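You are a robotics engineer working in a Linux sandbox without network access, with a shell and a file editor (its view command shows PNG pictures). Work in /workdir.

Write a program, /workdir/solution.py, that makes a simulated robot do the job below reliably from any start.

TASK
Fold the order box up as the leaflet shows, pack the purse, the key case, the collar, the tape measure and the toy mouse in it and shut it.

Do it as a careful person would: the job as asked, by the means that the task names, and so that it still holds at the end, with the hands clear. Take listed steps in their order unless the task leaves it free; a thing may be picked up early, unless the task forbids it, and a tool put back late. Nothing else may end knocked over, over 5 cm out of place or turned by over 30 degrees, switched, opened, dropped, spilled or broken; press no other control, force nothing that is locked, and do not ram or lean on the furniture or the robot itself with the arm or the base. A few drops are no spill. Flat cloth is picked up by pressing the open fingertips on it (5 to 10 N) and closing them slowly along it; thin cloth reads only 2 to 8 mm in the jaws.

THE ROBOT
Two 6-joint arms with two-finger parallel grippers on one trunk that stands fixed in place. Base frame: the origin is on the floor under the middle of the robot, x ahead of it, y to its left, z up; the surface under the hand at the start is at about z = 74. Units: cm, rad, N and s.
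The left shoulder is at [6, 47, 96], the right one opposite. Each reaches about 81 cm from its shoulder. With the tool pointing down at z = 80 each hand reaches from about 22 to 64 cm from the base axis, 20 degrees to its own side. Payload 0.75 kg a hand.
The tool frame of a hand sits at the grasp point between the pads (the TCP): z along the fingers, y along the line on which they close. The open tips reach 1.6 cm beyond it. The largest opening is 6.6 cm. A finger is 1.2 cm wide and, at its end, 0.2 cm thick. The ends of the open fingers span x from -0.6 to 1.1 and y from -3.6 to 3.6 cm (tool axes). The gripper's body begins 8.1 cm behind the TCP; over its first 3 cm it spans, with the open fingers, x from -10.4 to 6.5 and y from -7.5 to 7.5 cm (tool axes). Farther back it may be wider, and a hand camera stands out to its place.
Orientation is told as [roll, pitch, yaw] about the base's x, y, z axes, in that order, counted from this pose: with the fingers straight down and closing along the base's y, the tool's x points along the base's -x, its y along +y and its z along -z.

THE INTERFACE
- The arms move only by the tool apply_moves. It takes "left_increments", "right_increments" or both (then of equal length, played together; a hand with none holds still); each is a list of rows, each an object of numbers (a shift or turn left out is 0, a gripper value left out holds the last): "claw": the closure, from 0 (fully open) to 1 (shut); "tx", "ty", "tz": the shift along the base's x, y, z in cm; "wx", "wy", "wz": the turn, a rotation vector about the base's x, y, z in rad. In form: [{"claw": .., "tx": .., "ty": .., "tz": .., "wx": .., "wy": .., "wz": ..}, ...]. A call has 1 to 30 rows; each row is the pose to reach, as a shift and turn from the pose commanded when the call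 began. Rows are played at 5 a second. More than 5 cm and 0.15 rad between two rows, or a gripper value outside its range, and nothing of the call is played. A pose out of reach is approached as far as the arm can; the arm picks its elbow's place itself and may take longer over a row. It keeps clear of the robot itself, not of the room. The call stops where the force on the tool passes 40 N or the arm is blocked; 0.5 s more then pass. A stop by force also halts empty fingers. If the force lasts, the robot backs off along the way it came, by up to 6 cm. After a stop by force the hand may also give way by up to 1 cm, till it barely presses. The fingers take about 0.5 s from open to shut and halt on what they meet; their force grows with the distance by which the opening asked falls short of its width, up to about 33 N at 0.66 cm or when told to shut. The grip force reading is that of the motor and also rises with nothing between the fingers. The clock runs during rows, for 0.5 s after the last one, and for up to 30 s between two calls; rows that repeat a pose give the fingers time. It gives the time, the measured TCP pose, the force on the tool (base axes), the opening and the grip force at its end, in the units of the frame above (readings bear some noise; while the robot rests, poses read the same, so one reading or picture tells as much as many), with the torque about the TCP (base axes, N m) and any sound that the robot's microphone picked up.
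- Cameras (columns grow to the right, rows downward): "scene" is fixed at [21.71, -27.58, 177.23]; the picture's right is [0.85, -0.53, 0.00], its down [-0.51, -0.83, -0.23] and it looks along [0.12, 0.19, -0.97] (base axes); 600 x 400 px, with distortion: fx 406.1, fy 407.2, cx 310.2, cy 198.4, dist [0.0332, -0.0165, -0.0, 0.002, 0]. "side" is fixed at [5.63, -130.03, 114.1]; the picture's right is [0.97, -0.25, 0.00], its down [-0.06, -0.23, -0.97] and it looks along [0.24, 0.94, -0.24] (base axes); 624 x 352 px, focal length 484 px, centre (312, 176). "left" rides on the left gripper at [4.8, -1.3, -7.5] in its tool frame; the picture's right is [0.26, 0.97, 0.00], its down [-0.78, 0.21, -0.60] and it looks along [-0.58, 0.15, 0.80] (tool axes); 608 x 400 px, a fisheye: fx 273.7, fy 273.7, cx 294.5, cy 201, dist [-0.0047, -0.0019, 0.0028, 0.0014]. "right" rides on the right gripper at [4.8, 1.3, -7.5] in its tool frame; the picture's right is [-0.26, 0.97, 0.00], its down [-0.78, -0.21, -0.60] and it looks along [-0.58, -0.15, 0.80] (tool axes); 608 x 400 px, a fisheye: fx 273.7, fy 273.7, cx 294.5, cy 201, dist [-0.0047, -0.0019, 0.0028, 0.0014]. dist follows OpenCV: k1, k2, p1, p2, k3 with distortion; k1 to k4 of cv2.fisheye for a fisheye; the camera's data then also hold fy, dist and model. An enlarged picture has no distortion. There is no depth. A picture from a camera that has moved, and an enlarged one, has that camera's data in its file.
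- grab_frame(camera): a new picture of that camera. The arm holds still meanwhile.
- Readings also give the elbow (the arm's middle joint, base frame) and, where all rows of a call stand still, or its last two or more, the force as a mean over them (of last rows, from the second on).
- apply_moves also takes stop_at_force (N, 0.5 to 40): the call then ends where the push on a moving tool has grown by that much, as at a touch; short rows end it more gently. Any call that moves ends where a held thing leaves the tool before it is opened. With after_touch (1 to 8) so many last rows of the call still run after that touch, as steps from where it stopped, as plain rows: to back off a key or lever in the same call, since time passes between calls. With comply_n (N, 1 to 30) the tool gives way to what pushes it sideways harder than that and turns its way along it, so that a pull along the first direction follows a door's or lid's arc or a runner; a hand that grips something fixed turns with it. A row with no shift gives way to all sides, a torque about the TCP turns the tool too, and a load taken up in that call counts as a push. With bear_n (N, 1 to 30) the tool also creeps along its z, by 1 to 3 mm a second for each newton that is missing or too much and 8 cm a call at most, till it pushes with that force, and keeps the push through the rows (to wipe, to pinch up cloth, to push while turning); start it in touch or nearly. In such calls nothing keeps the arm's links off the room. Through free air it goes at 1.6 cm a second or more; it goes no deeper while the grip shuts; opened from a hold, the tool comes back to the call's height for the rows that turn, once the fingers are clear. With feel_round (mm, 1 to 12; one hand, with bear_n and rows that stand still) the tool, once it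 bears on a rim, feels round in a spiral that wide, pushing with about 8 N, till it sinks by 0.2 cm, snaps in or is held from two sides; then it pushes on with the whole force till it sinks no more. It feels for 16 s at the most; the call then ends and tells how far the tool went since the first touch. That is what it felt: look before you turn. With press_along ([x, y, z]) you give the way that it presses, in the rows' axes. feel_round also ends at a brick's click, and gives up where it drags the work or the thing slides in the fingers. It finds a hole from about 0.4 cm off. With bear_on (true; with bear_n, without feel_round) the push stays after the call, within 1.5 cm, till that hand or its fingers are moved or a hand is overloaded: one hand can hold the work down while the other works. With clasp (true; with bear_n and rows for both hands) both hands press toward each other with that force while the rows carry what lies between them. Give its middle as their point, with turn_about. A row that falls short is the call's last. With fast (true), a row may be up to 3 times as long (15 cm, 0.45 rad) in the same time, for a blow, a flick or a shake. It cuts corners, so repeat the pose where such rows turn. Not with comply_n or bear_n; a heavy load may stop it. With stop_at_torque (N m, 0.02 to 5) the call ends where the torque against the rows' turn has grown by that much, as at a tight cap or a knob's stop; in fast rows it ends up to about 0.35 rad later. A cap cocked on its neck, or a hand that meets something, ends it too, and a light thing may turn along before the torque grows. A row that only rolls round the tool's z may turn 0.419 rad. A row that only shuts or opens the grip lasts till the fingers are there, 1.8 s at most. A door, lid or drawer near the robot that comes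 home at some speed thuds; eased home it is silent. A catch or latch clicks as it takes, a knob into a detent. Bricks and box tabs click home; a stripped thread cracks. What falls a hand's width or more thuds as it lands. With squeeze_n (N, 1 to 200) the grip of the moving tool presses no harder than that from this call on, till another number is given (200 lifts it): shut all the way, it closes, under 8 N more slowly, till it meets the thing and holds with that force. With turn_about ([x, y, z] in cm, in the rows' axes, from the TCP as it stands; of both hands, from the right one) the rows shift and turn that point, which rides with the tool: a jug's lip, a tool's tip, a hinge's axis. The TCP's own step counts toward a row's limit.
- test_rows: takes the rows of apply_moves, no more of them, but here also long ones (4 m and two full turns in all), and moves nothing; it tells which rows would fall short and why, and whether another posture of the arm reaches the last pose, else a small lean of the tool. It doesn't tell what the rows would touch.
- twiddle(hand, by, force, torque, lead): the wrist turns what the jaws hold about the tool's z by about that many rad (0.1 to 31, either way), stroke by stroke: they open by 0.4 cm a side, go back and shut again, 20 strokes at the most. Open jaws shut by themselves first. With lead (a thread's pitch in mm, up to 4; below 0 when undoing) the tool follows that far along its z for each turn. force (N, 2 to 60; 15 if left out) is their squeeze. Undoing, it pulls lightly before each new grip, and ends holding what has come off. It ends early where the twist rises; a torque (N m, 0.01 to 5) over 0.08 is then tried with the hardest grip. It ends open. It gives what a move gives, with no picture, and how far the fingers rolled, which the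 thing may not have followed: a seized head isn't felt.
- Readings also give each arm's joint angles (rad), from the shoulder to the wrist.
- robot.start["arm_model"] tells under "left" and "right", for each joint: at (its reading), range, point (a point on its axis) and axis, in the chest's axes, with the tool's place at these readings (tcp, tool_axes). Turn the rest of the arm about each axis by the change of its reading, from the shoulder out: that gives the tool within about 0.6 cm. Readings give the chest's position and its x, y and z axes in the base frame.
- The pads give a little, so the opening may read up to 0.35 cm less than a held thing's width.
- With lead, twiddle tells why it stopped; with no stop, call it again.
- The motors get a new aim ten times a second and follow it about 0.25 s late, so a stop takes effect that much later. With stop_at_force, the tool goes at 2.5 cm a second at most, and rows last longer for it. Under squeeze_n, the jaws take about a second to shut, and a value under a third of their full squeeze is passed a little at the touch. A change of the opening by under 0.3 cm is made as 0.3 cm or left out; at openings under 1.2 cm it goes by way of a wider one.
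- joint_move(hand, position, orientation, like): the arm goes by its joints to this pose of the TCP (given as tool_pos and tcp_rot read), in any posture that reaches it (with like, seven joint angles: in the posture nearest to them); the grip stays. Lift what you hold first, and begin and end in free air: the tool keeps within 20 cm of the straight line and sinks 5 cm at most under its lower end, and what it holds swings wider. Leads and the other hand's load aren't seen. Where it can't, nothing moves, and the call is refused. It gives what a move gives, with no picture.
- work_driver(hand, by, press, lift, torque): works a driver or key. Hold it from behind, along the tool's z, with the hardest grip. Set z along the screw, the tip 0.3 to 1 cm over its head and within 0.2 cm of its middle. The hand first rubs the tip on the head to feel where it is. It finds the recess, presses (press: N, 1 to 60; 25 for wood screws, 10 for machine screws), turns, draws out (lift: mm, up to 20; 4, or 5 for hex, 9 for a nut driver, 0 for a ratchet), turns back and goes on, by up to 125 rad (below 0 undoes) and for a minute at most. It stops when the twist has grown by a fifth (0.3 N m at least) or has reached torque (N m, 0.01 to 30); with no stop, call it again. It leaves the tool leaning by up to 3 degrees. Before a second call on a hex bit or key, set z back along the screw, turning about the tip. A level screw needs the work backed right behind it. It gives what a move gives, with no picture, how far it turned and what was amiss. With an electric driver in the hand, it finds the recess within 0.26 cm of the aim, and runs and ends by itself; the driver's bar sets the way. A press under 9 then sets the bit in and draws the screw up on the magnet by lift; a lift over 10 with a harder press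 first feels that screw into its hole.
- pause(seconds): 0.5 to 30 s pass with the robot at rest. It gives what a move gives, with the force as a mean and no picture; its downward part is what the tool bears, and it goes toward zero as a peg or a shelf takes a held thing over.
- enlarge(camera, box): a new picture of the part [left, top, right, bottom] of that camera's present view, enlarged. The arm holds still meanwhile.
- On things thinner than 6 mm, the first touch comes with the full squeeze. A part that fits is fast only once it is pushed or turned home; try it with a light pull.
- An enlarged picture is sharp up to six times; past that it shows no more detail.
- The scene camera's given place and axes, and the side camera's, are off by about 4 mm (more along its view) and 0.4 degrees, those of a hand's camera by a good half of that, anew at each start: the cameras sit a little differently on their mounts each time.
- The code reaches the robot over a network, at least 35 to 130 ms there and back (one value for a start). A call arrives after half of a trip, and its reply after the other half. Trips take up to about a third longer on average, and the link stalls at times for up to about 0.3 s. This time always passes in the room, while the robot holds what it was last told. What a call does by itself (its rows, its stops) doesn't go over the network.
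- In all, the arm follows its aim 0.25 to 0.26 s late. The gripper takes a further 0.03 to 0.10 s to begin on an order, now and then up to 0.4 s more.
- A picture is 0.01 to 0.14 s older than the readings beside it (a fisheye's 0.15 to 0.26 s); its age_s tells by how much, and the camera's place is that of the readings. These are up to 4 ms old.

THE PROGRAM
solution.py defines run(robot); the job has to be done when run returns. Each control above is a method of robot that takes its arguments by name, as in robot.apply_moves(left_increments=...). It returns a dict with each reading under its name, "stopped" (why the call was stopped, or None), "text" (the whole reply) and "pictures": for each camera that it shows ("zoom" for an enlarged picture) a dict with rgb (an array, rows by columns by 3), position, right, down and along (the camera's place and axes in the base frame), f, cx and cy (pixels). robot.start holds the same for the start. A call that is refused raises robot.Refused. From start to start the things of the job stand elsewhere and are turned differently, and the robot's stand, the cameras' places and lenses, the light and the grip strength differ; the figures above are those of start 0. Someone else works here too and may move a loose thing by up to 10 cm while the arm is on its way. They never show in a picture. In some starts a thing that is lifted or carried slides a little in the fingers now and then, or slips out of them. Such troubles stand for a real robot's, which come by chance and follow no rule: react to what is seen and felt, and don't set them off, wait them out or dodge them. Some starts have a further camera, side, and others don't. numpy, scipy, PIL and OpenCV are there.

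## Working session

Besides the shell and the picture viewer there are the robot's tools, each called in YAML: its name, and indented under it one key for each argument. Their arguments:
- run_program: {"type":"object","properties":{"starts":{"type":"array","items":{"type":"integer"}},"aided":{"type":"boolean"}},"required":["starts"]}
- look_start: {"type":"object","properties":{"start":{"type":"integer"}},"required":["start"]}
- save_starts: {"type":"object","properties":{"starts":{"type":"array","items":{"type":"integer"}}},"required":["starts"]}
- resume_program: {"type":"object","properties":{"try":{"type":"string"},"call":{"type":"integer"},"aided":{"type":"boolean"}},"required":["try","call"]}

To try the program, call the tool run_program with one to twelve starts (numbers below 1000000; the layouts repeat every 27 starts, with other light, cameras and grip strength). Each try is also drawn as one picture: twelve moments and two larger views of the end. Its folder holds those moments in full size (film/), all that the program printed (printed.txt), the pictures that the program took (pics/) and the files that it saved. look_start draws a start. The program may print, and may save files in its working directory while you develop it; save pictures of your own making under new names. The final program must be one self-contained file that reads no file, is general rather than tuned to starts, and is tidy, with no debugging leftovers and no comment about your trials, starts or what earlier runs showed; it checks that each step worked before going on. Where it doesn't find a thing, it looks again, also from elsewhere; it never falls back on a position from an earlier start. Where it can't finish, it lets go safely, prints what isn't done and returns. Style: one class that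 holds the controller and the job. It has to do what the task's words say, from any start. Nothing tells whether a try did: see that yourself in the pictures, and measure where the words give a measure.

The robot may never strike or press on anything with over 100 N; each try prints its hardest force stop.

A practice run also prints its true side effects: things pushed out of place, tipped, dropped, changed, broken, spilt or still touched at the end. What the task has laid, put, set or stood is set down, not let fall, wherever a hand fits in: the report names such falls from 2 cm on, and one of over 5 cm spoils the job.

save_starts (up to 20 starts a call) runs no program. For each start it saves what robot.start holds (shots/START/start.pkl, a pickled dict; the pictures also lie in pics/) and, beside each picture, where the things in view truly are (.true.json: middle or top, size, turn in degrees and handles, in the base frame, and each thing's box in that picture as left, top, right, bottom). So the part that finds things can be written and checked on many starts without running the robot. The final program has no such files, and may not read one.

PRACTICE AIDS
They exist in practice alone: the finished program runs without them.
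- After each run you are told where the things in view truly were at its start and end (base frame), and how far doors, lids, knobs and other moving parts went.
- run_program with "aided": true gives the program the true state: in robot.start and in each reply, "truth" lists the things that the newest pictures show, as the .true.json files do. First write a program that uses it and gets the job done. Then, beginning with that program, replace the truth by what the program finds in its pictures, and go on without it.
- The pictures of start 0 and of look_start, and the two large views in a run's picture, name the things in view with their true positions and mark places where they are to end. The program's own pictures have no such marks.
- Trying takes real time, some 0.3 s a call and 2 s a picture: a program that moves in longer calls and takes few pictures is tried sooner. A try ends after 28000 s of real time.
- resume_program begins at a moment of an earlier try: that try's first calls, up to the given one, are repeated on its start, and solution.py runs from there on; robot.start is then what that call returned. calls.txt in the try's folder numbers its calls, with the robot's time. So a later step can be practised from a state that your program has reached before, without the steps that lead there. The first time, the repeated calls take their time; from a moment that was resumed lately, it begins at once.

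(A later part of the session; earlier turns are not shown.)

```bash
cd /workdir; cat src/40_job.py src/90_tail.py; cat dev/x15.py; cat dev/mk.sh dev/final.sh
```

```text
    # ---------------------------------------------------------------- the job

    def attempt(self, action, names, expected, settings, slack=0):
        """Does an action; then finds the box afresh, and from the action's picture how these panels stand."""
        try:
            cam = action()
        except Trouble as trouble:
            self.recover(trouble)
            cam, slack = self.overhead(self.at(0, -7), 30), 0
            settings = [setting for setting in settings if not 0 < setting[0] < 30]     # too slight to see from above
        self.folds.update(zip(names, expected))
        self.look()
        if cam:
            self.judge(cam, names, settings, slack)
        return self.folds[names[0]]

    def bend(self, name, action, expected, least, angles, slack=0):
        """Repeats an action till the panel stands at so many degrees at least."""
        for _ in range(9):
            if self.attempt(action, [name], [expected], [[angle] for angle in angles], slack) >= least:
                return
        raise Trouble(f'the {name} does not fold')

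    def place(self, x, y, degrees=0., within=.7):
        """Slides the box till it lies at a place."""
        place = np.array([x, y, np.radians(degrees)])
        for attempt in range(9):
            if np.abs((self.box - place) * [1, 1, 22]).max() < within + min(.2 * attempt, .7):
                return
            self.park(*HANDS)
            try:
                self.shift_blank(place + (place - self.box) * [0, 0, .35])      # it turns less than the fingers
                self.box = place
            except Trouble as trouble:
                self.recover(trouble)
            self.look()
        raise Trouble('the box does not slide to its place')

    def prepare(self):
        for hand in HANDS:
            self.synchronise(hand)
        self.park(*HANDS)
        for hand in HANDS:
            self.survey(hand)
        for hand in HANDS:
            self.sound(hand)
        self.calibrate()
        self.look()
        self.map_table()

    def clear_room(self, names=GOODS):
        """Puts these goods out of the way of the folding, and any that no longer lie where they were left."""
        for _ in range(4):
            names = [name for name in GOODS if name in names or not self.still_near(name, 1.5)]
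            names.sort(key=lambda name: -self.goods[name][1])
            print('  room', names)  #D
            if not sum(self.bring(name, into_box=False) for name in names):
                break
            names = ()
        self.look()

    def start_crease(self, name):
        def action():
            self.place(*place)
            return self.crack(*how, next(bites))

        near, far, bites = min(45., self.leaflet - 16.5), min(40.5, self.leaflet - 17.2), itertools.cycle((10, 8, 13))
        place, *how = {'inner wall': ((36.7, -15.3, 7), (-2.2, 19.69), (0, 1), 5.39, (1, 0), 1, 39, .72),
                       'near wall': ((near, -13), (-14.53, -4), (-1, 0), 5.43, (0, -1), -1, 33, .8),
                       'near wing': ((near, -13, 0, 1.6), (-13.45, -23), (-1, 0), 4.65, (0, -1), -1, 31, 1.1),
                       'far wall': ((far, -13), (14.53, -5), (1, 0), 5.43, (0, -1), -1, 31, .8),
                       'far wing': ((far, -13, 0, 1.6), (13.45, -23), (1, 0), 4.65, (0, -1), -1, 30, 1.1),
                       'flap': ((far, -8.2), (0, -34.7), (0, -1), 4.6, (1, 0), 1, 30, 1.1)}[name]
        self.bend(name, action, 13, 5 if name == 'inner wall' else 7, range(0, 31), slack=3)

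    def start_creases(self):
        for name in ('inner wall', 'near wall', 'near wing', 'far wall', 'far wing', 'flap'):
            self.start_crease(name)

    def stand(self, name, hold, expected, least, *how, **options):
        def action():
            if next(tries) and self.folds[name] < 20:       # the fingertip has not got under its edge
                self.folds[name] = 0
                self.start_crease(name)
                self.place(x, y)
            self.hold('left', *hold)
            return self.fold_over(name, *how, **options)

        (x, y, _), tries = self.box, itertools.count()
        self.bend(name, action, expected, least, range(0, 120))

    def raise_sides(self):
        self.clear_room(names=())
        self.place(min(40.5, self.leaflet - 17.2), -8.2)
        hold = (5, 28, 4, 18)
        self.stand('near wall', hold, 89, 80, (-9.1, -2), (-1, 0), (0, -1), 5.43, 150, 18, lean=6, tilt=8, slide=4)
        self.stand('far wall', hold, 90, 80, (9.1, -3), (1, 0), (0, -1), 5.43, 145, 18, lean=16, slide=2)

    def turn_ear(self, name, hand, lean):
        def action():
            self.hold(*(('left', 5, 28, 4, 18) if hand == 'right' else ('right', -3.6, 35, 0, 18)))
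            return self.fold_ear(name, hand, lean)

        self.folds[name] = -28
        self.bend(name, action, 88, 70, range(-60, 120, 2))

    def turn_ears(self):
        self.turn_ear('far back ear', 'right', 18)
        self.turn_ear('near back ear', 'right', 18)
        self.turn_ear('near front ear', 'left', 20)
        self.turn_ear('far front ear', 'left', 30)

    def lock_front(self):
        def action():
            self.hold('right', -3.6, 35, 0, 18)
            if self.folds['front wall'] < 30:
                self.raise_front()
            self.roll_front() if self.folds['front wall'] < 80 else self.straddle_front()
            return self.seat_front()

        locked, self.clicks = (90, 88, 92), 0
        for _ in range(5):
            self.clear_room(names=())
            standing = self.attempt(action, ('front wall', 'wall top', 'inner wall'), locked,
                                    [(0, 0, 11), (48, 0, 13), (50, 52, 61), locked]) > 80
            print('  clicks',self.clicks)  #D
            if standing and self.clicks >= 2:
                self.standing = True
                return
        raise Trouble('the front wall does not lock')

    def ready_lid(self):
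        self.clear_room(names=())
        self.place(38.8, 4.8)
        hold = (-15.5, 35, 5, 21)
        self.stand('near wing', hold, 95, 86, (-8.8, -24), (-1, 0), (0, -1), 4.65, 161, 5, lean=16)
        self.stand('far wing', hold, 97, 86, (8.8, -24), (1, 0), (0, -1), 4.65, 160, 5, lean=16)
        self.stand('flap', hold, 65, 45, (2, -30.1), (0, -1), (1, 0), 4.6, 118, 3, lean=5, tilt=20)
        self.park(*HANDS)

    def raise_back(self):
        def lift():
            self.hold('left', -1, 28, 4.5, 18)
            return self.lift_lid()

        def push():
            self.hold('left', -1, 28, 4.5, 18)
            return self.raise_lid()

        self.bend('back wall', lift, 18, 10, range(0, 60))
        self.bend('back wall', push, 34, 24, range(0, 70))

    def pack(self):
        for name in [*GOODS, *GOODS]:       # the second round finds them all in place
            self.bring(name, into_box=True)

    def close(self):
        names, covered = ('back wall', 'lid', 'flap'), False
        for _ in range(4):
            try:
                self.press_lid() if covered else self.shut()
            except Trouble as trouble:
                self.recover(trouble)
            self.park(*HANDS)
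            cam = self.overhead(self.at(0, -7), 30)
            covered = not any(self.spot(cam, name, self.goods[name][:2], 6) for name in ('tape measure', 'purse'))
            self.folds.update(zip(names, (90, 90, 90)))
            if not covered:
                self.judge(cam, names, [(wall, lid, 70) for wall in range(24, 67, 6) for lid in range(6, 49, 6)])
            self.look()
            if covered and self.lid_is_down():
                return
        raise Trouble('the lid does not shut')

    def work(self):
        steps = [('measure the arms', self.prepare), ('make room', self.clear_room),
                 ('start the creases', self.start_creases), ('raise the sides', self.raise_sides),
                 ('turn the ears in', self.turn_ears), ('lock the front wall', self.lock_front),
                 ('fold the wings and the flap', self.ready_lid), ('raise the back', self.raise_back),
                 ('pack the goods', self.pack), ('shut the lid', self.close)]
        for done, (_, step) in enumerate(steps):
            try:
                step()
            except (Trouble, self.robot.Refused) as trouble:
                print(f'Stopped, as {trouble}. Still to do: {", ".join(what for what, _ in steps[done:])}.')
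                with contextlib.suppress(Trouble, self.robot.Refused):
                    self.let_go()
                return
        print('The box is folded, packed and shut.')


def run(robot):
    BoxJob(robot).work()
import traceback
def begin(robot,run):
    j=Dev.load(robot,run,'prepare'); j.take(robot.start); j.verbose=0
    for h,a in j.arms.items():
        p=j.forward(a,a.read); a.command,a.origin,a.lost,a.opening=a.read.copy(),(p.tcp,p.tool),True,j.width(h); j.settle(h); a.parked=False
    return j
def run(robot):
    j=begin(robot,'122_start166'); j.park('left','right')
    j.box=np.array([40.5,-8.2,0])
    for k in j.folds: j.folds[k]=88 if 'ear' in k.split() else 90 if k in('far wall','near wall') else 13 if k in('inner wall','flap') or 'wing' in k else 0
    j.look()
    j.lock_front()
    play=j.play
    def probe(*a,**k):
        play(*a,**k); n=j.robot.n; T=j.robot.truth
        for cam in (0,'left','right'):
            j.snap(cam) if cam else j.overhead(j.at(0,8.2,4),7)
            got=[T[x]['now'] for x in('order box wall top','order box inner wall') if T[x]['n']>n]
            if got: break
        print(' ',n,f"{j.reply['time']:.0f}",[f.name for f in traceback.extract_stack()[-4:-1]][:2],got,j.local(j.tip('left')).round(1))
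    j.play=probe
    j.ready_lid()
    j.hold('left', -1, 28, 4.5, 18)
    hand='right'
    def stop(degrees, length=14.8, height=3., opening=None, pull=0.):
        normal = j.along(-1, 0) + j.swung(degrees, 0, .22)
        fingers = j.swung(.2 * degrees, 0, -1)
        tool = axes(fingers - unit(normal) * (fingers @ unit(normal)), normal)
        return hinge + j.swung(degrees, length, height), tool, opening, j.swung(degrees, pull, .6 * pull)
    hinge = j.at(-8.15, -8.45)
    j.fly(hand, *stop(0, height=9, opening=5)[:3])
    j.move(hand, stop(0))
    j.grip(hand, 0, 12, 2)
    for degrees in range(8, 65, 8): j.move(hand, stop(degrees, pull=3.5))
#!/bin/bash
cd /workdir; cat src/[0-8]*.py dev/devbase.py dev/$1.py > solution.py; python3 -m py_compile solution.py
#!/bin/bash
cd /workdir; cat src/*.py | grep -v '#D$' > ${1:-solution.py}; python3 -m py_compile ${1:-solution.py}
```

```bash
cd /workdir; cat src/20_sight.py
```

```text
    # ---------------------------------------------------------------- cameras

    @staticmethod
    def camera(picture):
        return SimpleNamespace(
            image=cv2.GaussianBlur(np.asarray(picture['rgb'], np.float32), (0, 0), .6),
            position=np.array(picture['position'], float),
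            axes=np.array([picture['right'], picture['down'], picture['along']], float).T,
            fx=picture['f'], fy=picture.get('fy', picture['f']), cx=picture['cx'], cy=picture['cy'],
            dist=picture.get('dist'), model=picture.get('model'))

    def overhead(self, centre=None, radius=None):
        """A picture of the scene camera, enlarged about a point if one is given."""
        if centre is None:
            picture = self.robot.grab_frame(camera='scene')['pictures']['scene']
        else:
            size = np.array(self.scene.image.shape[1::-1], float)
            half = size * min(.5, self.scene.fx * radius / np.linalg.norm(centre - self.scene.position) / size[1])
            middle = np.clip(project(self.scene, centre), half, size - half)
            box = np.r_[middle - half, middle + half].round().astype(int).tolist()
            picture = self.robot.enlarge(camera='scene', box=box)['pictures']['zoom']
        cam = self.camera(picture)
        cam.hand, cam.given = None, (cam.position, cam.axes)
        return nudged(cam, self.scene_error)

    def snap(self, hand):
        """A picture of a hand's camera, placed where that camera truly is."""
        arm, reply = self.arms[hand], self.reply
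        cam = self.camera(self.robot.grab_frame(camera=hand)['pictures'][hand])
        tool = Rotation.from_euler('xyz', reply[hand + '_tcp_rot']).as_matrix() @ HOME
        cam.mount = tool.T @ (cam.position - reply[hand + '_tool_pos']), tool.T @ cam.axes
        cam.hand, cam.read, cam.way = hand, arm.read.copy(), arm.way.copy()
        cam.weight = self.forward(arm, arm.read).weight
        cam.position, cam.axes = self.mounted(cam, arm.error)
        return cam

    def mounted(self, cam, error):
        pose = self.forward(self.arms[cam.hand], cam.read + self.deviation(error, cam.way, cam.weight))
        return pose.tcp + pose.tool @ (cam.mount[0] + error[18:21]), pose.tool @ turn(error[21:]) @ cam.mount[1]

    # ---------------------------------------------------------------- the blank

    def at(self, u, v, z=0., box=None):
        x, y, _ = self.box if box is None else box
        return self.along(u, v, z, box) + [x, y, self.table]

    def along(self, u, v, z=0., box=None):
        yaw = (self.box if box is None else box)[2]
        return np.stack(np.broadcast_arrays(u, v, z), -1) @ turn(yaw * UP).T

    def local(self, point):
        return (point - self.at(0, 0)) @ turn(self.box[2] * UP)

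    def panels(self, box=None, folds=None):
        """The corners of every panel, in the base frame."""
        box, folds = self.box if box is None else box, self.folds.values() if folds is None else folds
        frames, corners = {None: (turn(box[2] * UP), self.at(0, 0, CARD / 2, box))}, []
        for (name, (parent, (du, dv), outline)), degrees in zip(PANELS.items(), folds):
            (rot, shift), outline = frames[parent], np.c_[outline, np.zeros(len(outline))]
            step = turn(np.radians(degrees) * np.array([dv, -du, 0]))
            frames[name] = rot, shift = rot @ step, shift + rot @ (outline[0] - step @ outline[0])
            corners.append(outline @ rot.T + shift + CARD / 2 * UP)
        return corners

    @staticmethod
    def rim(panels):
        """Points all round each panel, and points a little farther along its edge."""
        corners = np.concatenate(panels)
        return BETWEEN[0] @ corners, BETWEEN[1] @ corners

    @staticmethod
    def silhouette(polygons, shape):
        mask = np.zeros(shape[:2], np.uint8)
        for polygon in polygons:
            cv2.fillPoly(mask, [np.clip(polygon * 8, -1e5, 1e5).round().astype(np.int32)], 1, shift=3)
        return mask

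    def edges(self, cam, panels, reach):
        """Seeks the box's outline against the table, up to reach pixels off: which rim points, where, which way."""
        points, ahead = self.rim(panels)
        pixels = project(cam, points)
        run = project(cam, ahead) - pixels
        out = run[:, ::-1] * [1, -1] / (np.linalg.norm(run, axis=1)[:, None] + 1e-9)
        polygons = np.split(pixels, np.cumsum(BETWEEN[2])[:-1])
        mask = self.silhouette(polygons, cam.image.shape)
        inside = [np.max([ndimage.map_coordinates(mask, (pixels + side * gap * out).T[::-1], order=0)
                          for gap in (2.5, 4, 6)], 0).astype(int) for side in (-1, 1)]
        out *= (inside[0] - inside[1])[:, None]
        # The outside of a standing panel takes on the table's colour, so that its top would pass for its foot.
        normals = [unit(np.cross(corners[1] - corners[0], corners[-1] - corners[0])) for corners in panels]
        dull = self.silhouette([polygon for polygon, corners, normal in zip(polygons, panels, normals)
                                if normal @ (cam.position - corners[0]) < 0 and normal[2] > -.7], cam.image.shape)
        out *= 1 - ndimage.map_coordinates(dull, (pixels - 2 * out).T[::-1], order=0)[:, None]
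        steps = np.arange(-reach - 3, reach + 3.01, .5)
        colour = sample(cam.image, pixels[:, None] + steps[:, None] * out[:, None]) + 5
        red, blue = colour[..., 0], colour[..., 2]
        drop = blue[:, 4:-8] - blue[:, 8:-4]
        pale = np.log(blue / red)
        card = (pale[:, :-12] - pale[:, 12:] > .15) & (blue[:, :-12] > 80) & (red[:, 12:] > .45 * red[:, :-12])
        score, rows = np.where(card, drop, 0), np.arange(len(points))
        best = np.clip(score.argmax(1), 1, drop.shape[1] - 2)
        before, peak, after = (drop[rows, best + k] for k in (-1, 0, 1))
        found = (score[rows, best] > 10) & (peak >= before) & (peak >= after)
        offset = steps[6:-6][best] + .25 * (before - after) / np.minimum(before - 2 * peak + after, -1e-3)
        return found, (pixels + offset[:, None] * out)[found], out[found]

    def register(self, cam, reaches):
        """Places the camera so that the flat blank fits its picture; None if it does not."""
        def misses(x):
            return np.r_[((project(nudged(cam, x), points) - pixels) * out).sum(1), .3 * x[:3], 3 * x[3:]]

        panels, change = self.panels(), np.zeros(6)
        for reach in reaches:
            found, pixels, out = self.edges(nudged(cam, change), panels, reach)
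            if found.sum() < 40:
                return None
            points = self.rim(panels)[0][found]
            fit = least_squares(misses, change, loss='cauchy', f_scale=max(reach / 6, .3))
            change = fit.x
        if (np.abs(fit.fun[:-6]) < .5).sum() < max(40, .7 * found.sum()):
            return None
        placed = nudged(cam, change)
        spread = np.linalg.inv(fit.jac.T @ fit.jac) * .3 ** 2
        return SimpleNamespace(position=self.local(placed.position), axes=turn(-self.box[2] * UP) @ placed.axes,
                               spread=spread)

    def locate(self, cam, reaches=(16, 8, 4, 2), least=50):
        """Fits the box's place and its folds to its outline in a picture; True if they fit."""
        def misses(x):
            off = ((project(cam, self.rim(self.panels(x[:3], x[3:]))[0][found]) - pixels) * out).sum(1)
            return np.r_[off / np.sqrt(1 + (off / max(reach / 5, .6)) ** 2), (x - expected) / doubt]

        expected = x = np.r_[self.box, list(self.folds.values())]
        doubt = np.array([3, 3, .2] + [3 if degrees else .2 for degrees in self.folds.values()])
        for reach in reaches:
            found, pixels, out = self.edges(cam, self.panels(x[:3], x[3:]), reach)
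            if found.sum() < least:
                return False
            fit = least_squares(misses, x, x_scale=doubt, max_nfev=12)
            x = fit.x
        spread = np.sqrt(np.diag(np.linalg.inv(fit.jac.T @ fit.jac)))
        fitting = (np.abs(fit.fun[:-len(x)]) < .5).sum()
        self.quality = found.sum(), (np.abs(fit.fun[:-len(x)]) < .5).sum(), spread[:3] * [1, 1, 20]  #D
        if fitting < max(least, .6 * found.sum()) or (spread[:3] * [1, 1, 20]).max() > .25:
            return False
        self.box = x[:3]
        self.seen = dict(zip(PANELS, x[3:]))  #D
        return True

    def judge(self, cam, names, settings, slack=0):
        """Takes that setting of these panels' folds which fits a picture best, by outline and brown cut edges.

        The outline may lie so many pixels off as slack tells.
        """
        def outlines(setting):
            panels = self.panels(folds={**self.folds, **dict(zip(names, setting))}.values())
            return np.split(project(cam, self.rim(panels)[0]), np.cumsum(BETWEEN[2])[:-1])

        rgb = (cam.image + 4) / self.white[cam.hand]
        pale, light = np.log(rgb[..., 2] / rgb[..., 0]), rgb.max(-1)
        card = np.where(light > .25, np.clip((pale + .22) / .1, -1, np.clip((light - .4) / .2, 0, 1)), -.1)
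        card = np.pad(card, slack)
        lines = cv2.dilate(cv2.morphologyEx(pale, cv2.MORPH_BLACKHAT, np.ones((7, 7))), np.ones((3, 3)))
        lines = np.clip(lines / .12, 0, 1) * ndimage.binary_erosion(light > .25, iterations=3)
        if 'ear' in names[0]:       # an ear shows against the base, while the box's own outline would mislead
            lines *= ndimage.binary_erosion(self.silhouette(outlines([90]), pale.shape), iterations=7)
        scores = []
        for setting in settings:
            polygons = outlines(setting)
            own = np.concatenate([polygon for name, polygon in zip(PANELS, polygons) if name in names])
            _, best, _, shift = cv2.minMaxLoc(match(card, self.silhouette(polygons, pale.shape)))
            scores.append(best + 30 * ndimage.map_coordinates(lines, (own + shift - slack).T[::-1], order=1).sum())
        self.folds.update(zip(names, settings[np.argmax(scores)]))

    def plan_view(self, cam, grid, height=0.):
        """The picture's colours at these points of the table's plan."""
        return sample(cam.image, project(cam, np.insert(grid, 2, self.table + height, -1))) + 4

    def balance(self, cam):
        """Notes the colour of white in this camera: by the flat blank and, as that may glare, the wood round it."""
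        card, wood = (self.at(*plan(1, (-13 - more, -28 - more), (13 + more, 13 + more)).reshape(-1, 2).T)[:, :2]
                      for more in (0, 12))
        colours = self.plan_view(cam, card)
        self.white[cam.hand] = np.median(colours[colours[:, 1] > .75 * np.percentile(colours[:, 1], 95)], 0)
        tint, light = self.tints(cam, wood)
        tint = tint[(np.linalg.norm(tint - WOOD, axis=1) < .15) & (light > .5)]
        if len(tint) > 50:
            self.white[cam.hand][::2] *= np.exp(np.median(tint, 0) - WOOD)

    def tints(self, cam, grid, height=0.):
        """Colour and brightness at these points of the table's plan."""
        rgb = self.plan_view(cam, grid, height) / self.white[cam.hand]
        return np.log(rgb[..., ::2] / rgb[..., 1:2]), rgb.max(-1)

    def search(self, cam):
        """Seeks the box, folded as it should be by now, anywhere on the table."""
        view = self.plan_view(cam, plan(2))
        pale, bright = np.log(view[..., 2] / view[..., 0]), view[..., 1]
        lit = bright > .55 * np.percentile(bright, 90)
        card = np.where(lit & (pale > np.percentile(pale[lit], [20, 85]).mean()), 1, -1).astype(np.float32)
        card = cv2.copyMakeBorder(card, 80, 80, 80, 80, cv2.BORDER_CONSTANT, value=-1)
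        best, (x, y, turned) = (-np.inf,), self.box
        for yaw in turned + np.radians(np.arange(-60, 61, 3) if self.places else np.arange(-180, 180, 3)):
            rays = (corners - cam.position for corners in self.panels((x, y, yaw)))
            shadows = (cam.position + ray * (self.table - cam.position[2]) / ray[:, 2:] for ray in rays)
            inside = self.silhouette([(shadow[:, 1::-1] - [y, x]) * 2 + 80 for shadow in shadows], (161, 161))
            ring = cv2.dilate(inside, np.ones((11, 11))) - inside
            score = match(card, inside / inside.sum() - ring / ring.sum())
            if self.places:
                score -= np.linalg.norm(plan(2) - [x, y], axis=-1) > 16
            row, column = np.unravel_index(score.argmax(), score.shape)
            best = max(best, (score.max(), 10 + row / 2, -75 + column / 2, yaw))
        self.box = np.array(best[1:])

    def look(self):
        """Finds the box afresh; the hands go out of the view, though one that holds it only if it must."""
        self.park(*(hand for hand in HANDS if hand != self.holder))
        was = self.box
        for attempt in range(3):
            if attempt:
                self.park(*HANDS)
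                self.search(self.overhead())
            if self.locate(self.overhead(self.at(0, -7), 30 + 6 * attempt), least=50 if self.holder else 80):
                return
            self.box = was
        raise Trouble('the box is not to be seen')

    def viewpoints(self, hand):
        """Fingertip places and tool axes from which a hand sees the flat blank, with its joints set variously."""
        side = 1 if hand == 'left' else -1
        for u, v, z, lean, yaw in ((-8, 13, 15, 0, -70), (4, 12, 14, 20, -130), (3, 10, 14, 30, -80),
                                   (-10, 7, 14, 20, 10), (-6, 20, 12, 0, -110), (-10, 10, 14, 0, -20)):
            tool = turn([-side * np.radians(lean), 0, 0]) @ turn(side * np.radians(yaw) * UP) @ HOME
            point = np.maximum(self.at(u, side * (v + 3) - 3, z), [29, -99, 0])
            for nearer in range(0, 24, 2):
                q = self.posture(hand, point + [0, side * nearer, 0] - tool @ TIP, tool)
                if q is not None and q[2] > .6:
                    yield point + [0, side * nearer, 0], tool
                    break

    def survey(self, hand):
        """Looks at the flat blank from overhead and from all round, and fits the errors; the hands are parked."""
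        for attempt in range(4):
            self.search(self.overhead())
            cam, place, views = self.overhead(self.at(0, -7), 33 + 2 * attempt), len(self.places), []
            seen = self.register(cam, (16, 8, 4, 2))
            if not seen:
                continue
            self.places.append(self.box.copy())
            self.views.append((None, place, cam.given, seen))
            self.calibrate()
            for point, tool in self.viewpoints(hand):
                self.fly(hand, point + attempt * UP, tool, OPEN, rest=2)
                cam = self.snap(hand)
                seen = self.register(cam, (35, 20, 10, 4, 2))
                if seen:
                    if hand not in self.white:
                        self.balance(cam)
                    cam.image = None
                    views.append((hand, place, cam, seen))
            self.look()
            print('  views', hand, len(views), self.box - self.places[place])  #D
            if len(views) >= 4 - attempt // 2 and np.abs((self.box - self.places[place]) * [1, 1, 20]).max() < .3:
                self.views += views
                return self.calibrate()
        raise Trouble(f'the {hand} hand does not get a good look at the flat box')

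    def sound(self, hand):
        """Presses the fingertips on the flat blank here and there, which tells how high they truly are."""
        arm = self.arms[hand]
        for u, v in ((-11, -23), (11, -23), (12, 0), (6, 17), (-6, 17), (-11, 0)):
            distance = np.linalg.norm((self.at(u, v) - arm.point[1])[:2])
            lean = np.clip(1.3 * (distance - 48), 0, 30)
            spot = self.at(u, v, CARD - .05 + .6 * np.sin(np.radians(lean)))
            tool = self.leaning(hand, spot, lean)
            if distance > 30 and spot[0] > 26 and self.reaches(hand, spot, tool):
                self.fly(hand, spot + 7 * UP, tool, 0)
                self.touch_down(hand, spot, 13)
                self.touches.append((hand, arm.read.copy(), arm.way.copy(), spot[2] - self.table))
                print('  touch', hand, spot[:2], round(self.tip(hand)[2] - spot[2], 2))  #D
                self.move(hand, (spot + UP, None, None, FREE), spot + 7 * UP, step=2.5)
        self.park(hand)

    def calibrate(self):
        """Fits the arms' errors, the scene camera's and the blank's places to all views and touches of the blank."""
        floor = np.diag([.04] * 3 + [.002] * 3) ** 2
        weights = [np.linalg.cholesky(np.linalg.inv(seen.spread + (floor if hand else floor / 100))).T
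                   for hand, _, _, seen in self.views]

        def misses(x):
            errors, scene, places = dict(zip(HANDS, x[:48].reshape(2, 24))), x[48:54], x[55:].reshape(-1, 3)
            out = [(errors[hand] - ERROR_MEAN) / ERROR_SPREAD for hand in HANDS]
            out += [scene / ([.5] * 3 + [.007] * 3), [(x[54] - 74) / .3], (places - self.places).ravel() / 5]
            for (hand, place, cam, seen), weight in zip(self.views, weights):
                position, rot = (self.mounted(cam, errors[hand]) if hand else
                                 (cam[0] + scene[:3], turn(scene[3:]) @ cam[1]))
                frame = turn(places[place, 2] * UP)
                out.append(weight @ np.r_[frame @ seen.position + [*places[place, :2], x[54]] - position,
                                          rotvec(frame @ seen.axes @ rot.T)])
            for hand, read, way, height in self.touches:
                arm = self.arms[hand]
                pose = self.forward(arm, read + self.deviation(errors[hand], way, self.forward(arm, read).weight))
                out.append([((pose.tcp + pose.tool @ TIP)[2] - x[54] - height) / .07])
            return np.concatenate(out)

        start = np.r_[self.arms['left'].error, self.arms['right'].error, self.scene_error, self.table,
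                      np.ravel(self.places)]
        fit = least_squares(misses, start, x_scale='jac', max_nfev=10)
        fit = least_squares(misses, fit.x, loss='soft_l1', f_scale=2, x_scale='jac', max_nfev=15)
        self.arms['left'].error, self.arms['right'].error = fit.x[:24], fit.x[24:48]
        self.scene_error, self.table = fit.x[48:54], fit.x[54]
        self.places = list(fit.x[55:].reshape(-1, 3))
        self.box = self.places[-1].copy()
        print('  calibrated', self.table.round(2), fit.fun[len(fit.fun) - len(self.touches):] * .07, *(arm.error[18:21] for arm in self.arms.values()))  #D
        for hand in HANDS:
            self.settle(hand)
```

```bash
cd /workdir; cat src/25_goods.py; cat dev/devbase.py; cat dev/x14.py dev/e50.py
```

```text
    # ---------------------------------------------------------------- the goods

    def footprint(self, panels):
        return self.silhouette([(corners[:, 1::-1] - [-75, 10]) * 2 for corners in panels], plan(2).shape)

    def off_box(self):
        """How far each point of the plan is from the box."""
        return ndimage.distance_transform_edt(1 - self.footprint(self.panels())) / 2

    def map_table(self):
        """Notes how high things stand about the table, and finds the goods; the hands are parked."""
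        cam, grid = self.overhead(), plan(2)
        self.balance(cam)
        tint, light = self.tints(cam, grid)
        share = np.clip((tint - WOOD) @ (MAT - WOOD) / ((MAT - WOOD) ** 2).sum(), 0, 1)
        foreign = np.linalg.norm(tint - WOOD - share[..., None] * (MAT - WOOD), axis=-1) > .12
        spotted = contrast(tint, light, 11) > .09
        bare = self.off_box() > 1.3
        bulky = ndimage.binary_opening(foreign & bare, np.ones((12, 12)))
        behind = ndimage.median_filter(foreign, 7) & bare & (grid[..., 0] > 52)
        leaflets = ndimage.binary_opening(behind, np.ones((17, 5)))
        self.heights = np.maximum(4.2 * bulky, np.minimum(27, np.maximum.accumulate(leaflets, 0).cumsum(0)))
        self.heights[grid[..., 0] < 18] = 12
        self.leaflet = grid[leaflets & (np.abs(grid[..., 1] + 17) < 25), 0].min(initial=99)
        self.find(*GOODS)
        for x, y, _ in self.goods.values():
            bare &= np.linalg.norm(grid - [x, y], axis=-1) > 3.8
        small = ndimage.binary_opening((foreign | spotted) & bare, np.ones((2, 2)))
        self.heights = np.maximum(self.heights, 2.5 * small)

    @staticmethod
    def read_plan(values, points):
        return ndimage.map_coordinates(values, np.moveaxis((points[..., :2] - [10, -75]) * 2, -1, 0),
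                                       order=1, mode='nearest')

    def relief(self, name):
        """The heights over the plan of all but this good."""
        grid, heights = plan(2), self.heights.copy()
        for other, (x, y, yaw) in self.goods.items():
            if other != name:
                heights = np.maximum(heights, 2 * (self.outside(other, grid - [x, y], yaw) < .1))
        if self.standing:
            u, v, _ = np.moveaxis(self.local(np.insert(grid, 2, 0, -1)), -1, 0)
            walls = np.abs(np.maximum(np.abs(u) - 9.1, np.abs(v) - 8.2)) < .3
            lid = (np.abs(u) < 9.4) & (-30 < v) & (v < -8.4)
            return np.maximum(heights, np.where(lid, -.7 * v - 2, 5.6 * walls))
        for corners in self.panels():
            heights = np.maximum(heights, (corners[:, 2].max() - self.table) * self.footprint([corners]))
        return heights

    @staticmethod
    def outside(name, offsets, yaw):
        """How far these offsets from a good's middle lie outside its outline."""
        good, offsets = GOODS[name], offsets + 1e-6
        share = np.linalg.norm(offsets @ turn(yaw * UP)[:2, :2] / good.size * 2, ord=good.squareness, axis=-1)
        return np.linalg.norm(offsets, axis=-1) * (1 - 1 / share)

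    def spot(self, cam, name, middle, reach):
        """Seeks a good by colour and outline in a picture, that far round a point of the plan; True if it was found."""
        def directions(values):
            """The slope's angle, doubled, and its square."""
            dx, dy = np.gradient(values, 1 / scale, axis=(0, 1))
            xx, yy, xy = ((one * other).sum(-1, keepdims=True) for one, other in ((dx, dx), (dy, dy), (dx, dy)))
            return np.dstack([xx - yy, 2 * xy]), xx + yy

        good, scale = GOODS[name], 4 if reach > 15 else 8
        grid = plan(scale, np.subtract(middle, reach + 4), np.add(middle, reach + 4))
        tint, light = self.tints(cam, grid, 1.)
        alike = (np.clip(3.5 * (1 - np.linalg.norm(tint - good.colour, axis=-1) / good.spread), 0, 1)
                 * (good.light[0] < light) * (light < good.light[1]))
        edges, strength = directions(cv2.GaussianBlur(np.dstack([tint, .3 * np.log(light)]), (0, 0), .1 * scale))
        edges /= np.maximum(strength, .01)
        ears = np.clip((tint - [.11, -.1]) / .07, 0, 1).prod(-1) * (light > .5) * (name == 'toy mouse')
        ears -= ndimage.grey_opening(ears, int(1.3 * scale))
        offsets, best = plan(scale, (-4, -4), (4.01, 4.01)), (.46, None)
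        for yaw in np.radians(np.arange(0, 180 if good.size[0] > good.size[1] else 1, 24 / scale)):
            off = self.outside(name, offsets, yaw)
            inside, rim = (off < 0) & (off > (-.9 if name == 'collar' else -9)), np.abs(off[..., None]) < .15
            outline = np.divide(*directions(off[..., None]), where=rim, out=np.zeros_like(offsets))
            score = match(np.maximum(alike, ears), inside / inside.sum()) * match(edges, outline / rim.sum())
            if name == 'toy mouse' and reach > 5:       # its pink ears tell it from shadows and other grey things
                score -= np.maximum(0, .3 - 2 * match(ears, inside) / scale ** 2)
            if score.max() > best[0]:
                row, column = np.unravel_index(score.argmax(), score.shape)
                best = score.max(), np.r_[grid[row + 4 * scale, column + 4 * scale], yaw]
        self.score = best[0]  #D
        if best[1] is not None:
            self.goods[name] = best[1]
        return best[1] is not None

    def find(self, *names):
        """Finds goods anywhere on the table: from above, and failing that with the left hand's camera."""
        def pictures():
            for x, y, radius in ((34, 12, 20), (58, 12, 20), (46, -10, 22), (46, 32, 22), (46, 0, 45)):
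                yield self.overhead(np.array([x, y, self.table]), radius)
            for x, y in ((58, 18), (44, 8), (36, 22), (48, 34), (48, -2), (34, -5)):
                point = np.array([x, y, self.table + 15])
                self.fly('left', point, self.leaning('left', point, 25), OPEN, rest=2)
                yield self.snap('left')

        for cam in pictures():
            names = [name for name in names if not self.spot(cam, name, (47, 5), 36)]
            if not names:
                return
        raise Trouble(f'the {" and the ".join(names)} is not to be seen')

    def approach(self, hands, name, point, closings, height=.9, like=None):
        """The best way for a hand to be round a good at a point: clear of other things and within reach.

        closings are (direction, the good's width that way, cost); like is a lean to keep near to.
        """
        berth = .3 * ndimage.maximum_filter(np.minimum(self.heights, 2.5), 5)       # round what is not ours to touch
        heights, ways = np.maximum(ndimage.maximum_filter(self.relief(name), 3), berth), []
        leans, tilts = (0, 8, -8, 16, -16, 23, -23, 29, -29, 34, -34, 39, -39, -44, -49), (0, 7, -7, 14, -14)
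        for (yaw, width, cost), lean, tilt, flip in itertools.product(closings, leans, tilts, (0, np.pi)):
            tool = turn((yaw + flip - np.pi / 2) * UP) @ turn([np.radians(tilt), 0, 0])
            tool = tool @ turn([0, np.radians(lean), 0]) @ HOME
            opening = min(OPEN, width + (2 if like is None else 1))
            low = .3 + .6 * abs(tool[2, 0]) + width / 2 * abs(tool[2, 1])
            tip = np.r_[point[:2], self.table + height] + tool[:, 2] * (.9 - low) / -tool[2, 2]
            hull = tip + (np.r_[FINGERS + np.sign(FINGERS) * [0, opening / 2, 0], BODY] - TIP) @ tool.T
            room = self.read_plan(heights, hull)
            clash = np.max(np.where(room > .5, room + .6, 0) + self.table - hull[:, 2], initial=0)
            clash += np.max(self.table + 2.2 - hull[len(FINGERS):, 2], initial=0)
            cost += abs(lean) + 3 * abs(tilt) + 25 * clash + (0 if like is None else 1.2 * abs(lean - like))
            for hand in hands:
                swing = np.linalg.norm(rotvec(tool @ self.arms[hand].goal[1].T))
                ways.append(SimpleNamespace(hand=hand, tip=tip, tool=tool, yaw=yaw, width=width, opening=opening,
                                            lean=lean, cost=cost + 2 * swing + 40 * (hand == 'right')))
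        for way in sorted(ways, key=lambda way: way.cost):
            if self.reaches(way.hand, way.tip, way.tool):
                return way
        raise Trouble(f'no hand reaches the {name} at {np.round(point[:2])}')

    def grasp(self, name):
        """The best way to take a good as it lies."""
        place, (length, width) = self.goods[name], GOODS[name].size
        if length == width:
            return self.approach(HANDS, name, place, [(yaw, width, 0) for yaw in np.arange(12) * np.pi / 12])
        offs = (0, .2, -.2, .45, -.45) if name == 'toy mouse' else (0, .2, -.2)
        closings = [(place[2] + np.pi / 2 + off, width + 2 * off ** 2, 400 * off ** 2) for off in offs]
        lengthwise = {'purse': 8, 'toy mouse': 40, 'key case': 50}[name]
        closings += [(place[2] + off, length, lengthwise + 800 * off ** 2) for off in offs[:3]]
        return self.approach(HANDS, name, place, closings)

    def pick(self, name):
        """Takes hold of a good, looking at it once more from close above; gives the way it is held."""
        was, way = self.goods[name], self.grasp(name)
        self.fly(way.hand, way.tip - 8.5 * way.tool[:, 2], way.tool, OPEN, rest=2)
        cam = self.snap(way.hand)
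        seen = self.spot(cam, name, was[:2], 5)
        shift, swing = np.r_[self.goods[name][:2] - was[:2], 0], np.sin(self.goods[name][2] - was[2])
        steep = np.linalg.norm(cam.position[:2] - was[:2]) < .55 * (cam.position[2] - self.table)
        print('  pick', name, way.hand, 'lean', way.lean, 'w', round(way.width, 1), 'shift', shift[:2], round(swing * 57), 'score', round(self.score, 2), 'steep' * int(steep))  #D
        if not seen or np.linalg.norm(shift) > (1 if steep else 1.8) or abs(swing) > (.3 if steep else .5):
            raise Trouble(f'the {name} has moved')
        if steep and self.reaches(way.hand, way.tip + shift, way.tool):     # a slanting view is the less exact one
            way.tip = way.tip + shift
        self.move(way.hand, (way.tip - 3 * way.tool[:, 2], None, way.opening), step=2)
        self.move(way.hand, way.tip, step=.8, rest=1)
        self.watch(name, way, 'down')  #D
        way.width, expected = self.grip(way.hand, 0, 8 if name == 'toy mouse' else 14, 2), way.width
        print('  width', way.width)  #D
        if not GOODS[name].size[1] - .7 < way.width < expected + .8:
            raise Trouble(f'the {name} is not in the fingers')
        return way

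    def set_down(self, name, held, point, closings):
        """Carries a held good to a point, no higher than need be, and sets it down."""
        hand, heights = held.hand, ndimage.maximum_filter(self.relief(name), 17)
        way = self.approach([hand], name, point, [(yaw, held.width, 0) for yaw in closings], like=held.lean)
        track, tools, *_ = map(np.array, zip(*self.flight(hand, way.tip, way.tool, step=1)))
        tilts = np.linalg.norm((tools @ held.tool[2])[:, :2], axis=1)       # of the good, along the track
        lift = (np.max(np.clip(self.read_plan(heights, track), 2, 6.5) + 2.8 * tilts) + 1.1) * UP
        way.tip = way.tip + (.05 + tilts[-1]) * UP
        print('  put', name, np.round(point[:2], 1), 'lean', way.lean, 'lift', lift[2].round(1))  #D
        self.carrying = True
        self.move(hand, held.tip + lift, step=1.2)
        self.play({hand: self.flight(hand, way.tip + lift, way.tool, step=2.5)})
        self.move(hand, way.tip + 1.2 * UP, step=1.5)
        self.move(hand, (way.tip, None, None, -1.5 * UP), step=.5, rest=1)
        self.carrying = False
        self.goods[name][:2] = point[:2]
        self.grip(hand, min(OPEN, held.width + 1.1), 200, 2)
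        self.move(hand, (way.tip - 3 * way.tool[:, 2], None, None, FREE), way.tip - 6 * way.tool[:, 2],
                  (way.tip - 9 * way.tool[:, 2], None, OPEN))

    def free_spot(self, name, hand):
        """A clear place for a good: beside the work, or, for the right hand, where the left one can take it over."""
        grid = plan(2)
        x, y = np.moveaxis(grid, -1, 0)
        room = ndimage.distance_transform_edt(self.relief(name) < .5) / 2
        far = {side: np.linalg.norm(grid - arm.point[1, :2], axis=-1) for side, arm in self.arms.items()}
        cost = (20 * np.maximum(0, GOODS[name].size[0] / 2 + 1.3 - room) + 1.5 * np.maximum(0, 5.5 - room)
                + .2 * np.linalg.norm(grid - [46, 18], axis=-1) + .5 * np.maximum(0, far[hand] - 58)
                + np.maximum(0, 11 - ndimage.distance_transform_edt(self.heights < 5) / 2))
        if hand == 'left':
            cost += 30 * (self.off_box() < 3.5) + 5 * np.maximum(0, np.interp(x, *WORK) + 2.5 - y)
        else:
            cost += (30 if self.standing else 3) * (self.off_box() < 3.5) + 2 * np.maximum(0, far['left'] - 57)
        cost[(far[hand] > 64) | (far[hand] < 30) | (x < 31)] = np.inf
        return grid[np.unravel_index(cost.argmin(), cost.shape)]

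    def still_near(self, name, reach):
        """Looks for a good from above, that far round where it was last; True if it is there."""
        self.park(*HANDS)
        was = self.goods[name][:2]
        return self.spot(self.overhead(np.r_[was, self.table], 13), name, was, reach)

    def lies_right(self, name, in_box):
        """Looks for a good; True if it lies in the box, or else clear of the folding and handy to the left hand."""
        if in_box:
            self.park(*HANDS)
            self.look()
        was = self.goods[name][:2]  #D
        if not self.still_near(name, 10):
            self.find(name)
            self.park(*HANDS)
        x, y, yaw = self.goods[name]
        print('  see', name, self.goods[name][:2] - was, round(self.score, 2))  #D
        if not in_box:
            clear = y > np.interp(x, *WORK) and self.read_plan(self.off_box(), np.array([[x, y]])) > 2.6
            return clear and self.grasp(name).hand == 'left'
        rim = plan(4, (-3, -3), (3, 3))
        u, v, _ = self.local(np.insert(rim[self.outside(name, rim, yaw) < 0] + [x, y], 2, 0, -1)).T
        return np.abs(u).max() < 8.2 and -8.2 < v.min() and v.max() < 7.2

    def bring(self, name, into_box):
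        """Sees to it that a good lies in the box, or else out of the way; gives the number of tries that this took."""
        fallen = False
        for tries in range(10):
            if self.lies_right(name, into_box) and not fallen:
                return tries
            fallen = False
            try:
                held = self.pick(name)
                if into_box and held.hand == 'left' and held.width < 5.2:
                    across = self.box[2] + (0 if name == 'toy mouse' and held.width < 3.5 else np.pi / 2)
                    self.set_down(name, held, self.at(*GOODS[name].slot), [across])
                else:
                    self.set_down(name, held, self.free_spot(name, held.hand), np.radians(range(0, 180, 20)))
            except Trouble as trouble:
                fallen = self.carrying
                self.recover(trouble)
        raise Trouble(f'the {name} is not {"in the box" if into_box else "out of the way"}')


import pickle
np.set_printoptions(precision=2, suppress=True, linewidth=170)
class Counting:
    """robot proxy that counts calls and keeps the truth"""
    def __init__(s, robot, n=0, truth=None):
        s._r=robot; s.n=n; s.truth=truth or {}; s.start=robot.start; s.Refused=robot.Refused; s._note(robot.start)
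    def _note(s,r):
        for t in r.get('truth',[]): s.truth[t['name']]=dict(t,n=s.n)
    def __getattr__(s,k):
        f=getattr(s._r,k)
        def call(**kw):
            r=f(**kw); s.n+=1; s._note(r)
            if k=='apply_moves':
                odd=[l for l in r['text'].split('\n') if l and not l.startswith(('left_','right_','chest','time','stops so far','left joints','right joints'))]
                if odd: print('NOTE',s.n,odd)
            return r
        return call
class Dev(BoxJob):
    carrying=False
    def save(s,tag):
        st={k:v for k,v in vars(s).items() if k not in('robot','reply')}
        pickle.dump((st,s.robot.n,s.robot.truth),open(f'st_{tag}.pkl','wb')); print('SAVED',tag,'call',s.robot.n,'t',s.reply['time'])
    @classmethod
    def load(c,robot,run,tag):
        st,n,truth=pickle.load(open(f'/workdir/runs/{run}/st_{tag}.pkl','rb'))
        s=c.__new__(c); s.__dict__.update(st); s.robot=Counting(robot,n,truth); s.reply=robot.start
        for h,a in s.arms.items():
            if not hasattr(a,'last'): s.settle(h)
            if not hasattr(a,'lost'): a.lost=False
            if not hasattr(a,'parked'): a.parked=False
        for k,v in dict(folds=dict.fromkeys(PANELS,0.),holder=None,standing=False,leaflet=60.).items(): s.__dict__.setdefault(k,v)
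        return s
    def tf(s):
        return ' '.join(''.join(w[0] for w in k[10:].split()).upper()+str(round(v['now']))+('?' if v.get('n',0)<s.robot.n-1 else '') for k,v in sorted(s.robot.truth.items(),key=lambda kv:kv[0].split()[-1]) if 'now' in v and abs(v['now'])>1.5 and (not getattr(s,'only',0) or any(w in k for w in s.only)))
    def see(s,tag='',P=None,cam='side',half=16,both=0):
        if both:
            s.overhead(s.at(0,-8,5),22)
        c=s.__dict__.get('side') if cam=='side' else None
        P=s.at(0,0,2) if P is None else P
        if c is None: s.overhead(P,half)
        else:
            size=np.array(c.image.shape[1::-1],float); h=size*min(.5,c.fx*half/np.linalg.norm(P-c.position)/size[1])
            m=np.clip(project(c,P),h,size-h); s.robot.enlarge(camera='side',box=np.r_[m-h,m+h].round().astype(int).tolist())
        t=s.robot.truth.get('order box',{})
        print(tag,t.get('centre'),round(t.get('yaw',0)%360-180),t.get('tilt'),s.tf(),s.wall())
    def wall(s):
        T=s.robot.truth; l=T.get('order box lid')
        if not l or l.get('n',0)<s.robot.n-1: return ''
        d=(np.array(l['centre'])-T['order box']['centre'])@turn(np.radians(T['order box']['yaw']-180)*UP); B=np.radians(l['now'])
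        return 'A%.0f'%np.degrees(np.arctan2(d[2],-d[1]-8.45)-np.arctan2(8.05*np.sin(B),5.55+8.05*np.cos(B)))
    def true_pose(s):
        if getattr(s,'dry',0): return
        s.overhead(s.at(0,-10),28); T=s.robot.truth; c=np.array(T['order box']['centre'][:2]); d=c-T['order box lid']['centre'][:2] if abs(T['order box back wall']['now'])<3 else None
        yaw=np.radians(T['order box']['yaw']%360-180) if d is None else np.arctan2(-d[0],d[1]); b=s.box; s.box=np.r_[c,yaw]; print('true pose',s.box*[1,1,57.3],'off',(s.box-b)*[1,1,57.3],s.tf())
    def peek(s,h,tag,edge,outer):
        if getattr(s,'dry',0) or not getattr(s,'verbose',0): return
        s.overhead(s.at(*edge),9); o,i=s.local(s.tip(h,outer)),s.local(s.tip(h,-outer)); k=int(abs(edge[1])>15 and abs(edge[0])<9)
        n={(1,0):['left side'],(-1,0):['right side'],(1,1):['left lid wing'],(-1,1):['right lid wing']}[(np.sign(edge[0]),int(edge[1]<-15))] if not k else ['wall top','inner wall'] if edge[1]>0 else ['lid flap']
        print(f'  {tag:6s}',[s.robot.truth['order box '+m]['now'] for m in n],f'O {o[k]:.2f} {o[2]:.2f} I {i[k]:.2f} {i[2]:.2f} w {s.reply[h+"_grip_width"]:.2f} g {s.reply[h+"_grip_force"]:.1f} F {np.linalg.norm(s.reply[h+"_ft_force"]):.0f}')
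    def show(s,h,tag='',finger=0):
        print(tag,h[0],'tip',s.local(s.tip(h,finger)),'err',s.local(s.tip(h,finger))-s.local(s.aim(h,finger)),'F',np.array(s.reply[h+'_ft_force']),'w',s.reply[h+'_grip_width'],s.reply.get(h+'_grip_force'))
def fresh(robot):
    j=Dev(Counting(robot))
    if 'side' in robot.start['pictures']: j.side=j.camera(robot.start['pictures']['side'])
    return j
SHORT={'inner wall':'inner wall','wall top':'wall top','front wall':'front wall','back wall':'back wall','lid':'lid','flap':'lid flap'}
for _a,_b in (('far','left'),('near','right')): SHORT.update({_a+' wall':_b+' side',_a+' front ear':_b+' front ear',_a+' back ear':_b+' back ear',_a+' wing':_b+' lid wing'})
def _look(s):
    BoxJob.look(s); T=s.robot.truth; t=T.get('order box')
    s.__dict__.setdefault('looks',0); s.looks+=1
    if not t: print('look',s.robot.n,s.box*[1,1,57.3],s.quality[:2],{k:round(v) for k,v in s.seen.items() if abs(v)>2}); return
    e=s.box[:2]-t['centre'][:2]; s.__dict__.setdefault('gauge',e)
    ab=lambda k:''.join(w[0] for w in k.split()).upper()+('g' if 'wing' in k else '')
    out=[]
    for k,n in SHORT.items():
        v=T.get('order box '+n,{}); now=v.get('now',0)
        if (abs(now)>2 or s.folds[k]) and not (s.__dict__.setdefault('told',{}).get(k,(99,))[0]-now)**2<4: out.append(f"{ab(k)}{now:.0f}{'?' if v.get('n',0)<s.robot.n else ''}/{s.seen[k]:.0f}"); s.told[k]=(now,)
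    print(f'look {s.robot.n} t{s.reply["time"]:.0f}',s.box*[1,1,57.3],'err',e-s.gauge,f'{(np.degrees(s.box[2])-t["yaw"])%360-180:.1f} q{s.quality[1]}/{s.quality[0]}',*out)
Dev.look=_look
_see=Dev.see; Dev.see=lambda s,*a,**k:_see(s,*a,**k) if getattr(s,'verbose',0) else None
_show=Dev.show; Dev.show=lambda s,*a,**k:_show(s,*a,**k) if getattr(s,'verbose',0) else None
STAGES=('prepare','clear_room','start_creases','raise_sides','turn_ears','lock_front','ready_lid','raise_back','pack','close')
def stages(j,first='prepare',last='close'):
    for k in STAGES[STAGES.index(first):STAGES.index(last)+1]:
        print('==',k)
        try: getattr(j,k)()
        except Trouble as e: print('FAILED',k,e); return
        j.save(k)
def _snap(s,hand):
    c=BoxJob.snap(s,hand); c.truth={k:s.robot.truth['order box '+n]['now'] for k,n in SHORT.items() if s.robot.truth.get('order box '+n,{}).get('n')==s.robot.n}; return c
Dev.snap=_snap
def _judge(s,cam,names,settings,slack=0):
    before=dict(s.folds); BoxJob.judge(s,cam,names,settings,slack); tr=getattr(cam,'truth',{})
    s.__dict__.setdefault('judged',0); s.judged+=1
    c=SimpleNamespace(**{**vars(cam),'image':cam.image.round().astype(np.uint8)})
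    pickle.dump((c,s.box,s.table,before,names,list(settings),s.white),open(f'jd_{s.judged:02d}.pkl','wb'))
    print('JUDGE',s.judged,names[0],'est',[s.folds[k] for k in names],'true',[tr.get(k) for k in names])
    if getattr(s,'cheat',0) and any(k in tr for k in names):
        s.folds.update(zip(names,min(settings,key=lambda x:sum(abs(a-tr[k]) for a,k in zip(x,names) if k in tr))))
    s.save(f'j{s.judged}')
Dev.judge=_judge; Dev.merge=0; Dev.clicks=0
def _watch(s,name,way,tag):
    if not getattr(s,'verbose',0): return
    s.wait(.6); s.snap(way.hand); s.see(tag,way.tip,half=5); t=s.robot.truth[name]
    print('   ',tag,'true',t['centre'],t.get('yaw'),'est',s.goods[name],'tip',s.tip(way.hand),'aim',way.tip,'w',s.width(way.hand))
Dev.watch=_watch
def begin(robot,run):
    j=Dev.load(robot,run,'prepare'); j.take(robot.start); j.verbose=1
    for h,a in j.arms.items():
        p=j.forward(a,a.read); a.command,a.origin,a.lost,a.opening=a.read.copy(),(p.tcp,p.tool),True,j.width(h); j.settle(h); a.parked=False
    j.park('left','right')
    return j
def run(robot):
    j=begin(robot,'122_start163')
    j.standing=True; j.box=np.array([38.8,4.8,0])
    for k in j.folds: j.folds[k]=0 if k in('base','lid') else 95 if 'wing' in k else 65 if k=='flap' else 34 if k=='back wall' else 90
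    j.look()
    for n in ('toy mouse','key case','purse'): j.goods[n][:2]=j.at(*GOODS[n].slot)[:2]
    j.still_near('collar',10)
    name='tape measure'
    j.still_near(name,10); print('est',j.goods[name],'true',j.robot.truth[name]['centre'],'box gauge',j.box[:2]-j.robot.truth['order box']['centre'][:2])
    try:
        w=j.pick(name); j.watch(name,w,'held')
    except Trouble as e:
        print(e); j.snap('left'); print(j.robot.truth[name]['centre'])
import sys; sys.path.insert(0,'/workdir/dev'); from lib import *
j=state('122_start163','prepare')
j.standing=True; j.box=np.array([38.78,5.01,0.017])
name='tape measure'; j.goods[name]=np.array([70.25,19.62,0])
for n in ('toy mouse','key case','purse'): j.goods[n][:2]=j.at(*GOODS[n].slot)[:2]
j.goods['collar'][:2]=53.6,21.5
import inspect,textwrap
src=open('/workdir/src/25_goods.py').read()
a=src.index('    def approach'); b=src.index('    def grasp')
code=textwrap.dedent(src[a:b]).replace("lean=lean, cost=","lean=lean, tilt=tilt, clash=clash, cost=").replace("    for way in sorted(ways","    self.ways=ways\n    for way in sorted(ways")
exec(code); Dev.approach=approach
w=j.grasp(name)
k=0
for w in sorted(j.ways,key=lambda w:w.cost):
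    if w.hand=='left' and w.cost<130 and j.reaches(w.hand,w.tip,w.tool):
        print(round(np.degrees(w.yaw)),w.lean,w.tilt,round(w.clash,2),round(w.cost),w.tip-[0,0,j.table]); k+=1
        if k>14: break
im=np.clip(j.relief(name)*12,0,255).astype(np.uint8); x,y=j.goods[name][:2]
cv2.circle(im,(int((y+75)*2),int((x-10)*2)),4,255,1)
cv2.imwrite('/workdir/dev/v.png',cv2.resize(im[::-1,::-1],None,fx=4,fy=4,interpolation=0))
```

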